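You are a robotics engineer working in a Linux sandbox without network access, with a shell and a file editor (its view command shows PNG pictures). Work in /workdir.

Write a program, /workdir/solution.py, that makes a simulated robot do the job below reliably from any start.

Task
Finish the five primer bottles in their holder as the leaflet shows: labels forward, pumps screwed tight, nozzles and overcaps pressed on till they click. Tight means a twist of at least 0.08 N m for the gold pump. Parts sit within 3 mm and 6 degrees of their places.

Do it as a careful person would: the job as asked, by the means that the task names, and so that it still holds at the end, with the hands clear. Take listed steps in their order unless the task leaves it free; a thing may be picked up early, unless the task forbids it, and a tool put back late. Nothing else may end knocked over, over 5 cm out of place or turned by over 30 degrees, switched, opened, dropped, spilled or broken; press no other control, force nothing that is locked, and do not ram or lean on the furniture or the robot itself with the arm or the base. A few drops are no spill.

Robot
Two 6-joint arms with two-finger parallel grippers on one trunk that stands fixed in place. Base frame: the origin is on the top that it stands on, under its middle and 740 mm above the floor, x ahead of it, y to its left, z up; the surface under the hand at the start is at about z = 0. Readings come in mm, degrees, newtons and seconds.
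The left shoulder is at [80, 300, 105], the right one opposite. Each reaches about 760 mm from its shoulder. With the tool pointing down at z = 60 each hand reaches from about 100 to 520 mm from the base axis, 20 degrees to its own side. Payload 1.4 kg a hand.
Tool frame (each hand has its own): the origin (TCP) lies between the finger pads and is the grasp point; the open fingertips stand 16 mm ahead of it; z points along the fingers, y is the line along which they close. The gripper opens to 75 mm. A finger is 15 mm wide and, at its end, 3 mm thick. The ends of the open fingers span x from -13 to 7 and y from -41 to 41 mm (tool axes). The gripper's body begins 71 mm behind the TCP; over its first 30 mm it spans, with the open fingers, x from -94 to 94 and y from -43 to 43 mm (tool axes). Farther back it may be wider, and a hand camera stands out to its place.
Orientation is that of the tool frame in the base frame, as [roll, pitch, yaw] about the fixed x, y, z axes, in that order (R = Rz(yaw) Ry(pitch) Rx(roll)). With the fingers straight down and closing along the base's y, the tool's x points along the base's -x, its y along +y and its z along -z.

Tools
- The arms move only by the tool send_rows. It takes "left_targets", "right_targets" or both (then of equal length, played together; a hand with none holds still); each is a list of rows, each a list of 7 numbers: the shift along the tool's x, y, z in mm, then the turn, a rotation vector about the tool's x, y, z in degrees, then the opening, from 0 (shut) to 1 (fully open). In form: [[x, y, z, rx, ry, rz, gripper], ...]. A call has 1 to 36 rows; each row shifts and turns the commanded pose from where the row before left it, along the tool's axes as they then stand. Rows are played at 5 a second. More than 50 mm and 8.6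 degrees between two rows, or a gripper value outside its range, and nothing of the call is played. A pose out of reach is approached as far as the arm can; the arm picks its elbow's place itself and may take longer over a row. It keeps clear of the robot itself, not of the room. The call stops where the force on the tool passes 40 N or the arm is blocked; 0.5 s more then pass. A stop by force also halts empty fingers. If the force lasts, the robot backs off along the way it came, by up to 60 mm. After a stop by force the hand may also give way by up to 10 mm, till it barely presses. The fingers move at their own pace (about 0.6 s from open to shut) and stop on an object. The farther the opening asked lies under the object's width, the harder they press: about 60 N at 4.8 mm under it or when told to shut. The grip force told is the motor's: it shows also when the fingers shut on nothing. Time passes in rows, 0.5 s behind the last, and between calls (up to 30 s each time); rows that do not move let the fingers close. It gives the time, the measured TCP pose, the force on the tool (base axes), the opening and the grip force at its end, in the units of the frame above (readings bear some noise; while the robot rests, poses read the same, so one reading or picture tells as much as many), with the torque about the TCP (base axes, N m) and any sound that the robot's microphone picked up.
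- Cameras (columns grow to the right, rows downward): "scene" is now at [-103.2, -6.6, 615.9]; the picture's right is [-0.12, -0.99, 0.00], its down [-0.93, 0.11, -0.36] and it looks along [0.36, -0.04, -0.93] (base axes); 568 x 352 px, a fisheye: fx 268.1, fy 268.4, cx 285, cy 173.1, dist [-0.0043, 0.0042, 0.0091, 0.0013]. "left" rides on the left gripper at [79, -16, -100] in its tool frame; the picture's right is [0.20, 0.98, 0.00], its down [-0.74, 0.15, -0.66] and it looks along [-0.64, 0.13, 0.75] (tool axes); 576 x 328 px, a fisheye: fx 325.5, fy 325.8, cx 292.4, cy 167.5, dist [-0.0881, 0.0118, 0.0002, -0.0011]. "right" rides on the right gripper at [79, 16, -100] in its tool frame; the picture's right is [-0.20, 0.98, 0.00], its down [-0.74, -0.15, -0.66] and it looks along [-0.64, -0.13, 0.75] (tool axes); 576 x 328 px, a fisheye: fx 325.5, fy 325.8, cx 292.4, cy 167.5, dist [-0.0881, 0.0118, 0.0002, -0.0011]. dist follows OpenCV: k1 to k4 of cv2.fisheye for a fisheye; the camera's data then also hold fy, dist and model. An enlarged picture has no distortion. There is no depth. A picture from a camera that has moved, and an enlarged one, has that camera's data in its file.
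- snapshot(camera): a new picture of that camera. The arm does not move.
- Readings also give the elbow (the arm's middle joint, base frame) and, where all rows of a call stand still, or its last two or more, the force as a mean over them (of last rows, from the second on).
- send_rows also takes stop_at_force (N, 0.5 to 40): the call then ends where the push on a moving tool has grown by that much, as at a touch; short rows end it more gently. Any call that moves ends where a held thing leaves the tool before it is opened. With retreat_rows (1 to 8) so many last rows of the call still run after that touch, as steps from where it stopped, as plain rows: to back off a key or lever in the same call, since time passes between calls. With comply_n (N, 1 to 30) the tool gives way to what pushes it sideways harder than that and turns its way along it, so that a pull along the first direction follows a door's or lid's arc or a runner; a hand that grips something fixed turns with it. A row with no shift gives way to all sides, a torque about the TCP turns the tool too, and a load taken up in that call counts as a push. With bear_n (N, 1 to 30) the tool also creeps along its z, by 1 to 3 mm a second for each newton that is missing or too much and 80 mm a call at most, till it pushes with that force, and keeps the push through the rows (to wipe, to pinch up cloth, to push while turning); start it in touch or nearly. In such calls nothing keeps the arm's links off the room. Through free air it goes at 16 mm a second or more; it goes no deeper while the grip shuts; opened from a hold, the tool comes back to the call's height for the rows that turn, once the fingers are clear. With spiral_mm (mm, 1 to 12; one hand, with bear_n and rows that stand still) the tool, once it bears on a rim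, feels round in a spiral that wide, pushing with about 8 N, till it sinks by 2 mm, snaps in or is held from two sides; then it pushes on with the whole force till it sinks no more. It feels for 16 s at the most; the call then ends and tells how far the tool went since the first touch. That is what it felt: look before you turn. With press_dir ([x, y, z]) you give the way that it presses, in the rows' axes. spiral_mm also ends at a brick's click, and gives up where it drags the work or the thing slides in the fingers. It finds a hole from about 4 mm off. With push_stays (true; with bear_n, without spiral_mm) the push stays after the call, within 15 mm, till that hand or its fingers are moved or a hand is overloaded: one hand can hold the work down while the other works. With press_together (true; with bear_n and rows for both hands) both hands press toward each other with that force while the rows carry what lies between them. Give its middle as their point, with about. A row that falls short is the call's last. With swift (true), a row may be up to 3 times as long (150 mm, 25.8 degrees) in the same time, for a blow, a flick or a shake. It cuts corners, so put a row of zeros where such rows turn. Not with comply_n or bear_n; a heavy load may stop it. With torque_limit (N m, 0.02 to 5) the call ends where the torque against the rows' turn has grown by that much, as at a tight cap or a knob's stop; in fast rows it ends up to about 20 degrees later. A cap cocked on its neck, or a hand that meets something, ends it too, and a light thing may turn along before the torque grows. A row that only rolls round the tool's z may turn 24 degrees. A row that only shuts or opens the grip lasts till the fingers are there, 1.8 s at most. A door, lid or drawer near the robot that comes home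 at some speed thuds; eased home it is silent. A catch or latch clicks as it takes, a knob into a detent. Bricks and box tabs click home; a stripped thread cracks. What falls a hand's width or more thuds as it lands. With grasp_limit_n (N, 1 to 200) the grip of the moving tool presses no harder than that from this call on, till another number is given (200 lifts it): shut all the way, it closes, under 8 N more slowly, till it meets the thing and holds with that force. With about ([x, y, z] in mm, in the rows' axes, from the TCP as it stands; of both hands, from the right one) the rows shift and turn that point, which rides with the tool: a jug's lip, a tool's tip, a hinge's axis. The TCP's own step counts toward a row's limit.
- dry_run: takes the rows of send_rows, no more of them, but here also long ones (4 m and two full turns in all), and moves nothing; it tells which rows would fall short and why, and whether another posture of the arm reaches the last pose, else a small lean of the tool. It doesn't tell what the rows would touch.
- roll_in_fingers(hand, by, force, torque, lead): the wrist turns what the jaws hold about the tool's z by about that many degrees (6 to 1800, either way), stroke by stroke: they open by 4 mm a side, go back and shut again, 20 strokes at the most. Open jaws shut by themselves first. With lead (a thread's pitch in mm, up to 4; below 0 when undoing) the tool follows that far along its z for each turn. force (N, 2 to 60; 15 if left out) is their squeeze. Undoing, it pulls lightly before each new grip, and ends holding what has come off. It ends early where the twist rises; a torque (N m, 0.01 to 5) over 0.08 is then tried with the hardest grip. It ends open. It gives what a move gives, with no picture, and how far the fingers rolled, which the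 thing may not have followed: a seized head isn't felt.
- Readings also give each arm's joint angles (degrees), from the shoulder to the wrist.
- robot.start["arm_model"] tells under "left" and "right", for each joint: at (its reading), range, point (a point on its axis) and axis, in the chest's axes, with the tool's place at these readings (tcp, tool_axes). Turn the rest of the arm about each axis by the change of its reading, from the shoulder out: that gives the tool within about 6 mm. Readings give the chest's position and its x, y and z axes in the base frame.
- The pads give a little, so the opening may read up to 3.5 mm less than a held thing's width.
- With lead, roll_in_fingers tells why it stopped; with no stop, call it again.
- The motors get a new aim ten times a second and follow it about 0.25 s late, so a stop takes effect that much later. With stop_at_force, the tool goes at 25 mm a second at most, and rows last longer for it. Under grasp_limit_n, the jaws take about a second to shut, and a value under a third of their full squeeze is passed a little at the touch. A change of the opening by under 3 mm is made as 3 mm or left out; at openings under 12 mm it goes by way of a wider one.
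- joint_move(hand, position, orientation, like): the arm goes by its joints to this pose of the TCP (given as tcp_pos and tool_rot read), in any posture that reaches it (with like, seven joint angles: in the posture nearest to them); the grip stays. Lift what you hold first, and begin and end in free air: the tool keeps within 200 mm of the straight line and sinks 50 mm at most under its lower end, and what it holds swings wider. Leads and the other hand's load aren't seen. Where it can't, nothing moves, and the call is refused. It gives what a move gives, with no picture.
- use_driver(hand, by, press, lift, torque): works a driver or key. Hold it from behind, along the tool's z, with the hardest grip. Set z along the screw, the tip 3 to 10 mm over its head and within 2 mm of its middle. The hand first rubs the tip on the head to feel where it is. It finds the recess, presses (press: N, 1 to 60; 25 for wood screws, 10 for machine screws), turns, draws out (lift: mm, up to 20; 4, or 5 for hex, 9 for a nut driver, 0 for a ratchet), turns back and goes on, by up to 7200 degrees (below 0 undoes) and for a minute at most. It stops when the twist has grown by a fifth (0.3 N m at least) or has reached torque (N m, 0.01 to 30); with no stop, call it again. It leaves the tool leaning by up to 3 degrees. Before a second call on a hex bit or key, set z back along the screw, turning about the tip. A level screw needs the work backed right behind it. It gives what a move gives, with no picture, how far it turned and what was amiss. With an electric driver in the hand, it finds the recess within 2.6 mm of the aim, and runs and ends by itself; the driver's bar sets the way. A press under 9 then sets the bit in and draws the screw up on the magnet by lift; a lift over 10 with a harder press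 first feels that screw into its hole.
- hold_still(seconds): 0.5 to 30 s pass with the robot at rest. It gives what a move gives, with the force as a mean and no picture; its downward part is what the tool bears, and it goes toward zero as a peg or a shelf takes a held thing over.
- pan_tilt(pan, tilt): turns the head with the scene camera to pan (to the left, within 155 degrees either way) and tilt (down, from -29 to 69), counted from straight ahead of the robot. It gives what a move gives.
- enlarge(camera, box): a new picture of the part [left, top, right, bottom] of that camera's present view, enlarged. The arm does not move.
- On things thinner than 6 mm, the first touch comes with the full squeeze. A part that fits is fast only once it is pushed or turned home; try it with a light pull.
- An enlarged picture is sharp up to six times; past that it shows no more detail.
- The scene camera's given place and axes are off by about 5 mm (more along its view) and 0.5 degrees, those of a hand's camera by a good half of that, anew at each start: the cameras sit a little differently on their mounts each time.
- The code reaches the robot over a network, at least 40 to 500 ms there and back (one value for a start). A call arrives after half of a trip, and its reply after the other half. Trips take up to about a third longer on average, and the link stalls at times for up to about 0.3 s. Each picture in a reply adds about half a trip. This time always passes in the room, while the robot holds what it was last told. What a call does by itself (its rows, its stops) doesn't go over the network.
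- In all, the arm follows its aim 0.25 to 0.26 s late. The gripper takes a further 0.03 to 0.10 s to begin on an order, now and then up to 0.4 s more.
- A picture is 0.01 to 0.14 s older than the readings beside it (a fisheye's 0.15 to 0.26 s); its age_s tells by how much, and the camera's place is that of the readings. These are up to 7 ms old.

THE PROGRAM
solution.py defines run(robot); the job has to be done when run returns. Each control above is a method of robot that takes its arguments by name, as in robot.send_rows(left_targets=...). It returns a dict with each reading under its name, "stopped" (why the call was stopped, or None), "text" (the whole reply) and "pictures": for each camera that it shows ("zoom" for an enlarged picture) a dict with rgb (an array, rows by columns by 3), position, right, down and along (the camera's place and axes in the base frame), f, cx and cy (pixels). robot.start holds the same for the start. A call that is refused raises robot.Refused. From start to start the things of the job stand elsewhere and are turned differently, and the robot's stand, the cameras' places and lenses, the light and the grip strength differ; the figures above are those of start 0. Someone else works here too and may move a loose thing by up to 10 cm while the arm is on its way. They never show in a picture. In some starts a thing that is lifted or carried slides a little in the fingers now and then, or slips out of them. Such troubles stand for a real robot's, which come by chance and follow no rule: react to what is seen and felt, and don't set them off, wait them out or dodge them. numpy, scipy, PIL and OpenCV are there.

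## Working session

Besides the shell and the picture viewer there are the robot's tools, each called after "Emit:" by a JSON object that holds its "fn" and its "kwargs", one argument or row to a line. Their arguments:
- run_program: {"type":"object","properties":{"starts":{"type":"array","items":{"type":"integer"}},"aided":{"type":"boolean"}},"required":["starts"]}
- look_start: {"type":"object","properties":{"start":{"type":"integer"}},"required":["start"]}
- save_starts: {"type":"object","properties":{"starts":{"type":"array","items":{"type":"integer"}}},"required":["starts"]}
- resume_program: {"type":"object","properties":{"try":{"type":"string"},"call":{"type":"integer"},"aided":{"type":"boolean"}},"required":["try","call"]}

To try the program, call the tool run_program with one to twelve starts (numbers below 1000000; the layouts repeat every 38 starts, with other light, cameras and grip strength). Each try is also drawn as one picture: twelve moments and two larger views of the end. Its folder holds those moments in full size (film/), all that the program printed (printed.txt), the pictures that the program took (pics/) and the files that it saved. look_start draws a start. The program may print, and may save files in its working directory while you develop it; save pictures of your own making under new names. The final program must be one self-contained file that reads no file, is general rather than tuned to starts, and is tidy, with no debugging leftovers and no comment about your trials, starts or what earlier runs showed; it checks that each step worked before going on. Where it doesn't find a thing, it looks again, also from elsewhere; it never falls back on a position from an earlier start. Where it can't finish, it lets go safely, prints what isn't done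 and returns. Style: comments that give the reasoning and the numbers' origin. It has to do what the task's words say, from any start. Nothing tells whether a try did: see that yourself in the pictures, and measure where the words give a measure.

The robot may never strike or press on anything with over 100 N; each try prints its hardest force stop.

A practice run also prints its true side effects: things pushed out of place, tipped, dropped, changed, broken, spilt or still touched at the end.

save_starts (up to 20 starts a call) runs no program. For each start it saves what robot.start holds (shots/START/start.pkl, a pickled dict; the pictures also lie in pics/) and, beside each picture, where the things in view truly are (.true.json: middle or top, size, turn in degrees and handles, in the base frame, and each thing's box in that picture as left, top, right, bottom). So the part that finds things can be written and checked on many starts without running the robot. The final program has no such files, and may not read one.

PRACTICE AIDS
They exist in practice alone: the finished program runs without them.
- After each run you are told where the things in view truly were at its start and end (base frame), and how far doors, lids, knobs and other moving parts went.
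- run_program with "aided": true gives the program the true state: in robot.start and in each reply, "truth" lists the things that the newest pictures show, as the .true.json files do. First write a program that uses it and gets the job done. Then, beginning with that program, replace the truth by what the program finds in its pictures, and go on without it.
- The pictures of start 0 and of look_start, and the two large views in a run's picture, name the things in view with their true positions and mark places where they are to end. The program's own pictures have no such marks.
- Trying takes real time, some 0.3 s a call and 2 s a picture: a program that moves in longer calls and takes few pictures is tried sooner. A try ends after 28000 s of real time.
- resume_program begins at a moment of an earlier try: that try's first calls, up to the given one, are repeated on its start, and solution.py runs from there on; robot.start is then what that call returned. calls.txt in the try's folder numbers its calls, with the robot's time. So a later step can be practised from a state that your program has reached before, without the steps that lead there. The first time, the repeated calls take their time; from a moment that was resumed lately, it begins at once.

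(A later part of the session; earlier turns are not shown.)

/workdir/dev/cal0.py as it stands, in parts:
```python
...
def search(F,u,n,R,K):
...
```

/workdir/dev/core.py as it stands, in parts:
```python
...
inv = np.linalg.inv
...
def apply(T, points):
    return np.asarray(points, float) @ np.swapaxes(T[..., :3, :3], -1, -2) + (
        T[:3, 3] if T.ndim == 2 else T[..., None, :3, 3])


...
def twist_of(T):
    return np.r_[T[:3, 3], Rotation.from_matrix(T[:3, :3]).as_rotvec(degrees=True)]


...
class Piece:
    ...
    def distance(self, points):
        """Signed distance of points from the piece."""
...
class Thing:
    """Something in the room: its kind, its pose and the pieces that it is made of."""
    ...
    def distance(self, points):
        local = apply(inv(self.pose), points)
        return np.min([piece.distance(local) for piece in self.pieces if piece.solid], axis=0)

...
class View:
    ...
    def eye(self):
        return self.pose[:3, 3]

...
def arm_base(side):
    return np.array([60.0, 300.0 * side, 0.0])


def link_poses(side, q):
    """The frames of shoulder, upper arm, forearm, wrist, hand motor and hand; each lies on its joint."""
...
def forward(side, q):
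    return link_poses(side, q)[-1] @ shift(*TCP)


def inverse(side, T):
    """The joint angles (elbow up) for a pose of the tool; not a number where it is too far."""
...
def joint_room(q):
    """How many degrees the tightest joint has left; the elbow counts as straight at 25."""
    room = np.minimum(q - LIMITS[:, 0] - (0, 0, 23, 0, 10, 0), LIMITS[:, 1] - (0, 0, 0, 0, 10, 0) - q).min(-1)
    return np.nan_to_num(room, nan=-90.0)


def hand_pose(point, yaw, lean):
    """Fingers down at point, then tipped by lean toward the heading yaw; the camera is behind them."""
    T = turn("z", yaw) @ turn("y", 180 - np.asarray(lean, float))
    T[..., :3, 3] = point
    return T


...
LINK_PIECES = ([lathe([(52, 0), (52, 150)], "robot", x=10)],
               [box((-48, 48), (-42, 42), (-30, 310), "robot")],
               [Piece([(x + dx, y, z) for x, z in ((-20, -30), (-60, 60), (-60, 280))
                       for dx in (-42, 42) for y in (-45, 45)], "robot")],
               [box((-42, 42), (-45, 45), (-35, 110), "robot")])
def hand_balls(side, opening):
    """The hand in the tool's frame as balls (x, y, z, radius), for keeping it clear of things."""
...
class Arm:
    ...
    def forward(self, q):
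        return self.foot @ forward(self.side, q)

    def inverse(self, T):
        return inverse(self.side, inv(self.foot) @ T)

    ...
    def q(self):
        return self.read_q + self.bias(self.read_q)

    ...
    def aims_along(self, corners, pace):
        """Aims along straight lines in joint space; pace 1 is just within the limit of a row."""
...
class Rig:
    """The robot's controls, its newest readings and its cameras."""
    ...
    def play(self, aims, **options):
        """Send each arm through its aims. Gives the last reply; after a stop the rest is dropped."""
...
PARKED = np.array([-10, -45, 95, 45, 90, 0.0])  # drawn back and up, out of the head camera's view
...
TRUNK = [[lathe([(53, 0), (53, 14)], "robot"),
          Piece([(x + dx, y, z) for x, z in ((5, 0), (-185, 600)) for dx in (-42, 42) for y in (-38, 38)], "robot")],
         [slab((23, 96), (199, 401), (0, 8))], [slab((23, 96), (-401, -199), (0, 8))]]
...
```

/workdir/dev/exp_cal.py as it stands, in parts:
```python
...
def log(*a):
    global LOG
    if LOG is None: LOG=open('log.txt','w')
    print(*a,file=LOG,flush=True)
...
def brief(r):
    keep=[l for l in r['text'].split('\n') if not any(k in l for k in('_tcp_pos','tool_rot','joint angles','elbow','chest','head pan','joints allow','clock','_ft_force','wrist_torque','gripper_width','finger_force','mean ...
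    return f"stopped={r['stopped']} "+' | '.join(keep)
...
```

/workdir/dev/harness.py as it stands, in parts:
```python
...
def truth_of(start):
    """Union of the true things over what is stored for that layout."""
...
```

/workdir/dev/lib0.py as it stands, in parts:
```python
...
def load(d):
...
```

View /workdir/pics/a.png

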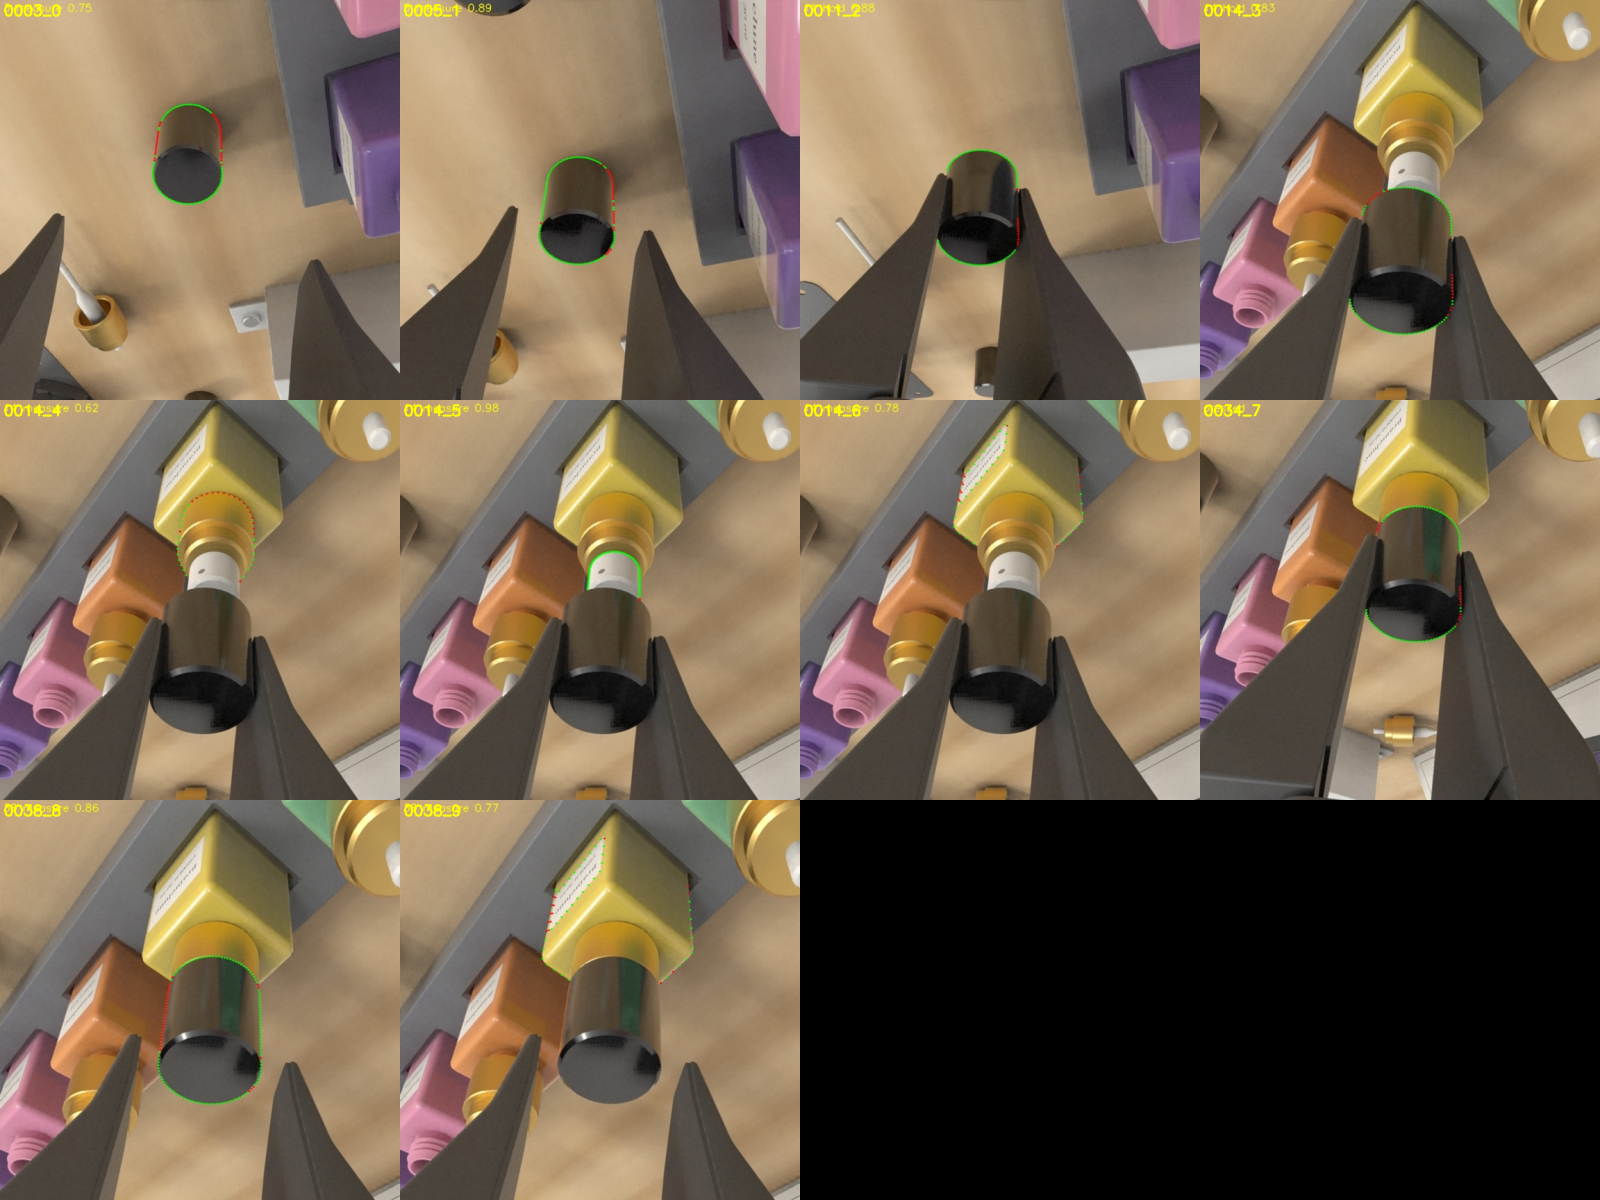

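```bash
cd /workdir
ls pics | head -40; ls runs | tr '\n' ' '
```

```text
a.jpg
a.png
b.png
d0.png
d1.png
d10.png
d11.png
d13.png
d15.png
d17.png
d18.png
d2.png
d3.png
d4.png
d5.png
d6.png
d7.png
d8.png
d9.png
l1.png
l2.png
m0.png
m1.png
002_start1 003_start0 004_start0 005_start0 005_start1 005_start2 005_start3 005_start4 005_start5 006_start0 006_start1 006_start2 006_start3 007_start0 008_start10 008_start11 008_start13 008_start15 008_start17 008_start18 008_start6 008_start7 008_start8 008_start9 009_start0 010_start0 010_start1 011_start0 011_start1 011_start15 011_start7 012_start0 012_start1 012_start3 012_start7 013_start0 013_start1 013_start3 013_start7 014_start0 014_start1 014_start3 014_start7 015_start0 015_start1 015_start3 015_start7 016_start0 017_start0 018_start0 019_start0 020_start0 021_start0 022_start0 023_start0 024_start0 
```

View /workdir/pics/l1.png

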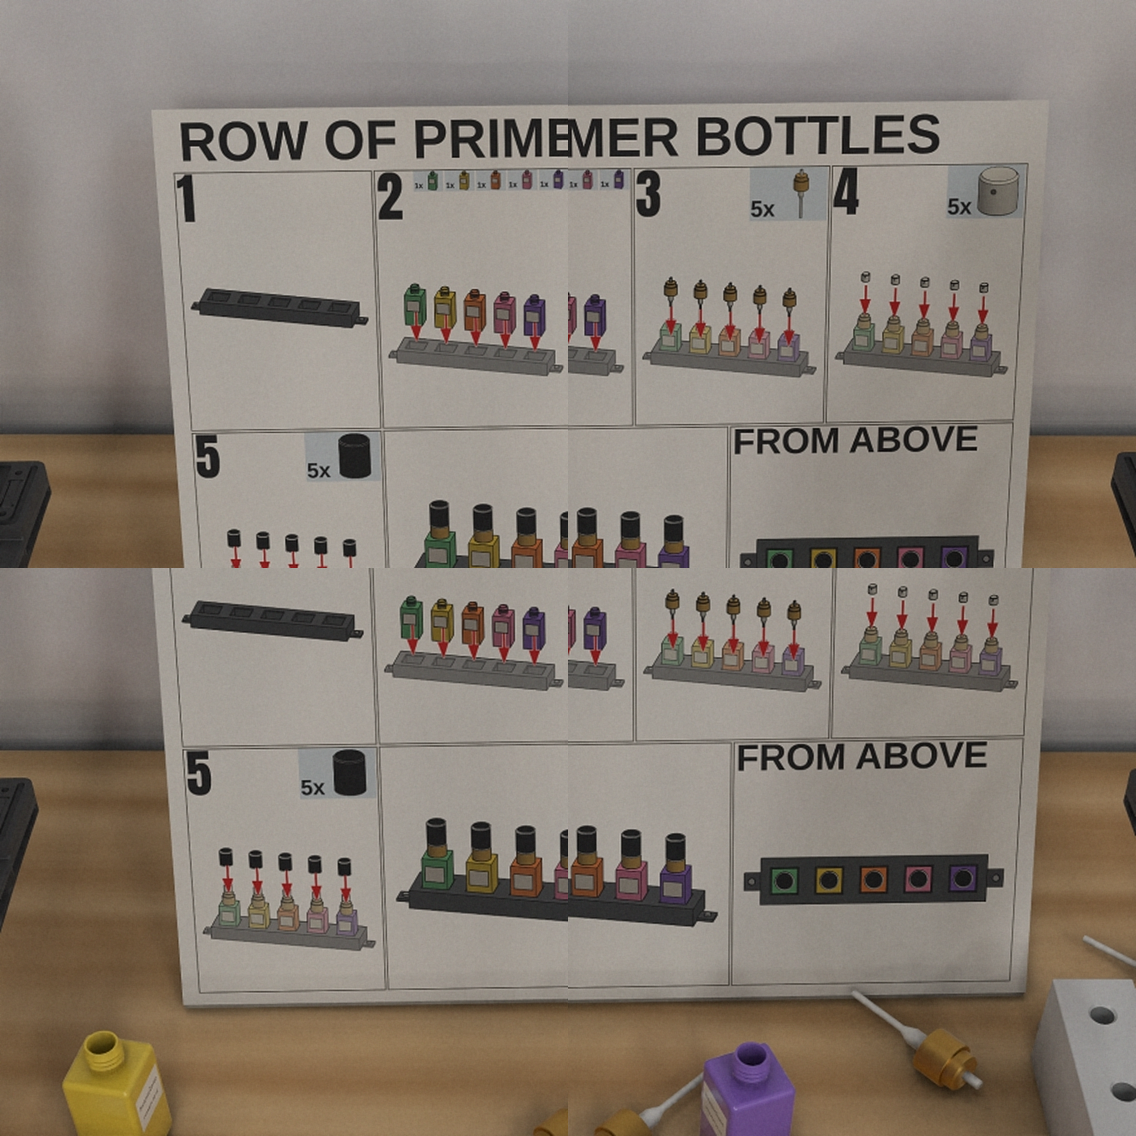

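View /workdir/runs/024_start0/film.png

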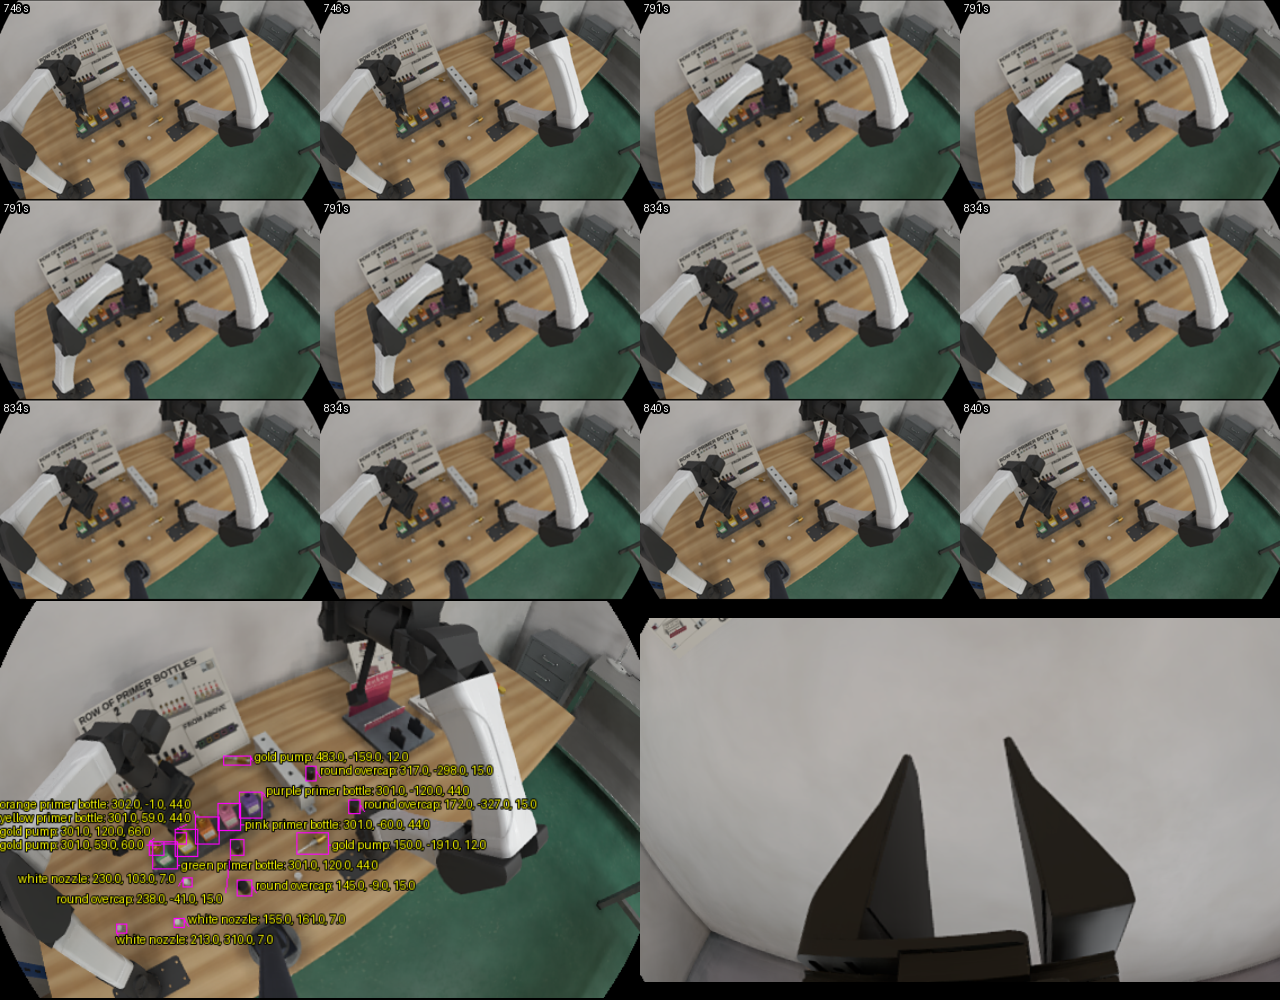

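```bash
cd /workdir/dev; cat > t30.py <<'EOF'
from exp_cal import *
for d in ('016_start0','017_start0'):
    L=pickle.load(open(f'../runs/{d}/log.pkl','rb'))
    for e in L:
        t=e['reply'].get('text','')
        if 'out of reach' in t:
            print(d,e['n'],e['name'],brief(e['reply'])[:700]); print([ (k,v) for k,v in e['reply'].items() if 'tcp' in k or 'rot' in k or 'angles' in k]); break
import json
print([ (t['name'],t['centre']) for s in range(20) for t in truth_of(s) if np.hypot(*t['centre'][:2])<150])
print([ (s,t['name'],t['centre']) for s in range(20) for t in truth_of(s) if np.hypot(t['centre'][0]-60,abs(t['centre'][1])-300)<135])
print([(s,len(truth_of(s))) for s in range(20)])
EOF
python t30.py
```

```text
[('round overcap', [145.0, -9.0, 15.0]), ('white nozzle', [68.0, -62.0, 7.0]), ('gold pump', [137.0, 12.0, 12.0]), ('white nozzle', [119.0, -26.0, 7.0]), ('white nozzle', [36.0, -102.0, 7.0]), ('white nozzle', [136.0, 52.0, 7.0]), ('round overcap', [104.0, -15.0, 15.0]), ('gold pump', [99.0, -76.0, 12.0]), ('white nozzle', [131.0, 59.0, 7.0]), ('round overcap', [83.0, 10.0, 15.0]), ('round overcap', [30.0, 94.0, 15.0]), ('purple primer bottle', [125.0, 64.0, 38.0]), ('white nozzle', [26.0, -142.0, 7.0]), ('gold pump', [81.0, -77.0, 12.0])]
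[(0, 'round overcap', [172.0, -327.0, 15.0]), (2, 'gold pump', [160.0, -288.0, 12.0]), (3, 'round overcap', [136.0, -220.0, 15.0]), (9, 'orange primer bottle', [175.0, 239.0, 38.0]), (9, 'white nozzle', [173.0, -277.0, 7.0]), (10, 'round overcap', [192.0, -303.0, 15.0]), (11, 'pink primer bottle', [157.0, 285.0, 38.0]), (15, 'gold pump', [182.0, -246.0, 12.0]), (15, 'gold pump', [157.0, -376.0, 12.0]), (15, 'white nozzle', [180.0, -293.0, 7.0]), (17, 'white nozzle', [177.0, 253.0, 7.0]), (18, 'round overcap', [168.0, -242.0, 15.0])]
[(0, 19), (1, 19), (2, 17), (3, 19), (4, 17), (5, 16), (6, 18), (7, 18), (8, 17), (9, 18), (10, 18), (11, 18), (12, 16), (13, 17), (14, 16), (15, 18), (16, 16), (17, 17), (18, 18), (19, 16)]
```

```bash
cd /workdir; cat > solution.py <<'EOF'
import sys; sys.path.insert(0,'/workdir/dev')
from exp_cal import *
def run(robot):
    g=Rig(robot); g.play({a:a.aims_along([PARKED],1) for a in g.arms}); dice=np.random.default_rng(0); out=[]
    while len(out)<260:
        a=g.arms[dice.integers(2)]; own=dice.random()<.25
        az=np.radians(dice.uniform(-100,100)); d=np.array([np.cos(az),np.sin(az),0]); c=arm_base(a.side) if own else np.zeros(3)
        yaw,lean,z=dice.uniform(0,360),dice.uniform(-35,35),dice.uniform(10,60)
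        rs=np.arange(200,50,-6.); T=np.array([hand_pose(c+d*r+(0,0,z),yaw,lean) for r in rs]); q=inverse(a.side,T); ok=joint_room(q)>1
        n=np.argmin(ok) if not ok.all() else len(ok)
        if n<12: continue
        aims=list(forward(a.side,np.linspace(PARKED,q[0],9)[1:-1]))+list(T[:n]); prev=a.aim; rows=[]
        for t in aims: rows.append([*map(float,twist_of(inv(prev)@t)),.5]); prev=t
        try: r=robot.dry_run(**{a.name+'_targets':rows})
        except robot.Refused as e: log('refused',e); out.append(None); continue
        out.append((a.side,own,q[:n],r['text']))
        if len(out)<8: log(r['text'])
    pickle.dump(out,open('dry.pkl','wb'))
EOF
```

```text
(no output)
```

Emit:
{"fn": "run_program", "kwargs": {
  "starts": [0]
}}

```text
start 0: the program ran to its end; ended at 107 s after 261 calls; force stops 0; side effects: none; picture: runs/025_start0/film.png
truly, at the start (base frame, mm): green primer bottle middle [292.0, 362.0, 38.0], turned 12.0 degrees; yellow primer bottle middle [423.0, 209.0, 38.0], turned 169.0 degrees; orange primer bottle middle [285.0, 285.0, 38.0], turned 2.0 degrees; pink primer bottle middle [209.0, 177.0, 38.0], turned -145.0 degrees; purple primer bottle middle [417.0, -66.0, 38.0], turned 22.0 degrees; gold pump middle [429.0, -19.0, 13.0], turned 13.0 degrees; white nozzle middle [213.0, 310.0, 7.0], turned -11.0 degrees; round overcap middle [145.0, -9.0, 15.0], turned -153.0 degrees; gold pump middle [483.0, -159.0, 12.0], turned 132.0 degrees; round overcap middle [172.0, -327.0, 15.0], turned -60.0 degrees; gold pump middle [150.0, -191.0, 12.0], turned 175.0 degrees; round overcap middle [317.0, -298.0, 15.0], turned -124.0 degrees; gold pump middle [529.0, -294.0, 12.0], turned -41.0 degrees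; round overcap middle [238.0, -41.0, 15.0], turned -56.0 degrees; gold pump middle [240.0, -294.0, 12.0], turned -46.0 degrees; white nozzle middle [359.0, 227.0, 7.0], turned -113.0 degrees
truly, at the end (base frame, mm): green primer bottle middle [292.0, 362.0, 38.0], turned 12.0 degrees; yellow primer bottle middle [423.0, 209.0, 38.0], turned 169.0 degrees; orange primer bottle middle [285.0, 285.0, 38.0], turned 2.0 degrees; pink primer bottle middle [209.0, 177.0, 38.0], turned -145.0 degrees; purple primer bottle middle [417.0, -66.0, 38.0], turned 22.0 degrees; gold pump middle [429.0, -19.0, 13.0], turned 13.0 degrees; white nozzle middle [213.0, 310.0, 7.0], turned -11.0 degrees; round overcap middle [145.0, -9.0, 15.0], turned -153.0 degrees; gold pump middle [483.0, -159.0, 12.0], turned 132.0 degrees; round overcap middle [172.0, -327.0, 15.0], turned -60.0 degrees; gold pump middle [150.0, -191.0, 12.0], turned 175.0 degrees; round overcap middle [317.0, -298.0, 15.0], turned -124.0 degrees; gold pump middle [529.0, -294.0, 12.0], turned -41.0 degrees; round overcap middle [238.0, -41.0, 15.0], turned -56.0 degrees; gold pump middle [240.0, -294.0, 12.0], turned -46.0 degrees; white nozzle middle [359.0, 227.0, 7.0], turned -113.0 degrees
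```

```bash
cd /workdir; cat runs/025_start0/log.txt | cut -c1-500 | head -40
```

```text
right hand would fall short: row 25, 26, 27, 28, 29, 30, 31, 32 (row 25: the arm would meet the robot's body; short by 7.0 mm and 0.0 degrees; no clear posture reaches the last pose from here)
right hand would fall short: row 7, 8, 9, 10, 11, 12, 13, 14, 15, 16, 17, 18, 19, 20, 21, 22, 23, 24, 25, 26, 27, 28, 29, 30, 31, 32 (row 7: the arm would meet the robot's body; short by 30.0 mm and 20.0 degrees; no clear posture reaches the last pose from here)
left hand would fall short: row 8, 9, 10, 11, 12, 13, 14, 15, 16, 17, 18, 19, 20, 21, 22, 23, 24, 25, 26, 27, 28, 29, 30, 31, 32 (row 8: the arm would meet the robot's body; short by 13.0 mm and 5.0 degrees; no clear posture reaches the last pose from here)
right hand would fall short: row 27, 28, 29, 30, 31, 32 (row 27: the arm would meet the robot's body; short by 6.0 mm and 0.0 degrees; no clear posture reaches the last pose from here)
left hand would fall short: row 26, 27, 28, 29, 30, 31, 32 (row 26: the arm would meet the robot's body; short by 6.0 mm and 0.0 degrees; no clear posture reaches the last pose from here)
left hand would fall short: row 26, 27, 28, 29, 30, 31, 32 (row 26: the arm would meet the robot's body; short by 8.0 mm and 0.0 degrees; no clear posture reaches the last pose from here)
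left hand would fall short: row 7, 8, 9, 10, 11, 12, 13, 14, 15, 16, 17, 18, 19, 20, 21, 22, 23, 24, 25, 26, 27, 28, 29, 30, 31, 32 (row 7: the arm would meet the robot's body; short by 27.0 mm and 7.0 degrees; no clear posture reaches the last pose from here)
```

```bash
cd /workdir/dev; cat > t31.py <<'EOF'
from exp_cal import *
import re
D=[d for d in pickle.load(open('../runs/025_start0/dry.pkl','rb')) if d]
pole=[Thing('robot',np.eye(4),TRUNK[0])]; 
res=[]
for side,own,q,t in D:
    m=re.search(r'row (\d+): ([^;]*);',t); k=int(m.group(1))-8 if m else None
    if k is not None and k<=0: continue
    qq=q[k] if m else q[-1]; fr=link_poses(side,qq); T=forward(side,qq); balls=hand_balls(side,37.5); hand=apply(T,balls[:,:3])
    gp=[(p.distance(hand)-balls[:,3]) for p in TRUNK[0]]
    ow=[(LINK_PIECES[j][0].distance(apply(inv(fr[j]),hand))-balls[:,3]) for j in (0,1)]
    allg=np.min(ow if own else gp,0); i=allg.argmin()
    res.append((own,bool(m),[round(x.min()) for x in gp+ow],balls[i].round(),hand[i].round(),m.group(2)[-12:] if m else ''))
for own in (0,1):
  for hit in (1,0):
    R=[r for r in res if r[0]==own and r[1]==hit]; print('own',own,'hit',hit,len(R))
    if R:
        v=np.array([min(r[2][2:]) if own else min(r[2][:2]) for r in R]); print(np.percentile(v,[0,10,25,50,75,90,100]))
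        for r in sorted(R,key=lambda r:-(min(r[2][2:]) if own else min(r[2][:2]))*(1 if hit else -1))[:14 if hit else 4]: print('  ',r[2:])
EOF
python t31.py
```

```text
own 0 hit 1 101
[-30. -18.  -6.   2.  11.  20.  68.]
   ([101, 68, 26, 4], array([ 5., 20., 14.,  2.]), array([ 113., -106.,   23.]), "robot's body")
   ([33, 28, 118, 112], array([ -8., -35., -81.,  21.]), array([71.,  1., 85.]), "robot's body")
   ([24, 23, 99, 82], array([-80.,  35., -81.,  21.]), array([ 54., -16., 123.]), "robot's body")
   ([34, 22, 48, 37], array([-80., -35., -81.,  21.]), array([66.,  7., 82.]), "robot's body")
   ([41, 21, 96, 76], array([-80., -35., -81.,  21.]), array([ 56.,  12., 109.]), "robot's body")
   ([21, 24, 148, 75], array([-17., -22.,   0.,   3.]), array([75., 14., 20.]), "robot's body")
   ([21, 21, 71, 58], array([ -7., -20.,  14.,   2.]), array([64., 24., 30.]), "robot's body")
   ([21, 25, 65, 55], array([-7., 20., 14.,  2.]), array([ 74., -12.,  17.]), "robot's body")
   ([20, 21, 144, 119], array([ 3., 22., -6.,  3.]), array([74., 20., 16.]), "robot's body")
   ([26, 20, 140, 118], array([  88.,  -18., -111.,   22.]), array([ 20.,  80., 141.]), "robot's body")
   ([33, 20, 180, 111], array([-80.,  35., -81.,  21.]), array([69., 33., 66.]), "robot's body")
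   ([21, 20, 137, 122], array([ -8.,  35., -81.,  21.]), array([59., 22., 96.]), "robot's body")
   ([18, 24, 142, 105], array([  5., -20.,  14.,   2.]), array([71., -9., 22.]), "robot's body")
   ([18, 21, 175, 81], array([ 2., 20., 14.,  2.]), array([ 65., -27.,  24.]), "robot's body")
own 0 hit 0 13
[-24.  -10.4  -8.    5.   15.   39.4  45. ]
   ([27, -24, 177, 143], array([  20.,    4., -118.,   14.]), array([-12.,  24., 153.]), '')
   ([44, -11, 120, 111], array([  88.,   18., -111.,   22.]), array([ 20.,  35., 124.]), '')
   ([-8, -4, 142, 131], array([ 5., 21., 11.,  2.]), array([45., -6.,  6.]), '')
   ([28, -8, 122, 115], array([  88.,   18., -111.,   22.]), array([ 24.,  42., 120.]), '')
own 1 hit 1 69
[-31. -23. -16.  -4.  10.  27.  36.]
   ([371, 364, 48, 36], array([ -8., -35., -81.,  21.]), array([104., 423.,  96.]), "robot's body")
   ([353, 364, 52, 34], array([ -8., -35., -81.,  21.]), array([  63., -441.,   87.]), "robot's body")
   ([64, 40, 46, 32], array([ -8.,  35., -81.,  21.]), array([ 31., 173.,  94.]), "robot's body")
   ([374, 382, 60, 30], array([  88.,   18., -111.,   22.]), array([  93., -456.,  188.]), "robot's body")
   ([72, 11, 58, 30], array([  88.,   18., -111.,   22.]), array([ 138., -189.,  195.]), "robot's body")
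   ([78, 47, 38, 30], array([-80.,  35., -81.,  21.]), array([  11., -185.,  135.]), "robot's body")
   ([366, 368, 55, 27], array([  88.,   18., -111.,   22.]), array([  89., -435.,  194.]), "robot's body")
   ([366, 365, 48, 27], array([ -8.,  35., -81.,  21.]), array([114., 424.,  98.]), "robot's body")
   ([97, 32, 38, 26], array([  88.,   18., -111.,   22.]), array([ 149., -227.,  187.]), "robot's body")
   ([365, 348, 33, 26], array([ -3.,  28., -40.,  10.]), array([  57., -424.,   89.]), "robot's body")
   ([93, 56, 49, 24], array([  88.,  -18., -111.,   22.]), array([ 33., 168., 152.]), "robot's body")
   ([325, 336, 46, 23], array([ -8.,  35., -81.,  21.]), array([ 23., 425.,  80.]), "robot's body")
   ([361, 347, 37, 22], array([-80.,  35., -81.,  21.]), array([ 122., -406.,  103.]), "robot's body")
   ([359, 350, 34, 18], array([ -8.,  35., -81.,  21.]), array([104., 409., 105.]), "robot's body")
own 1 hit 0 0
```

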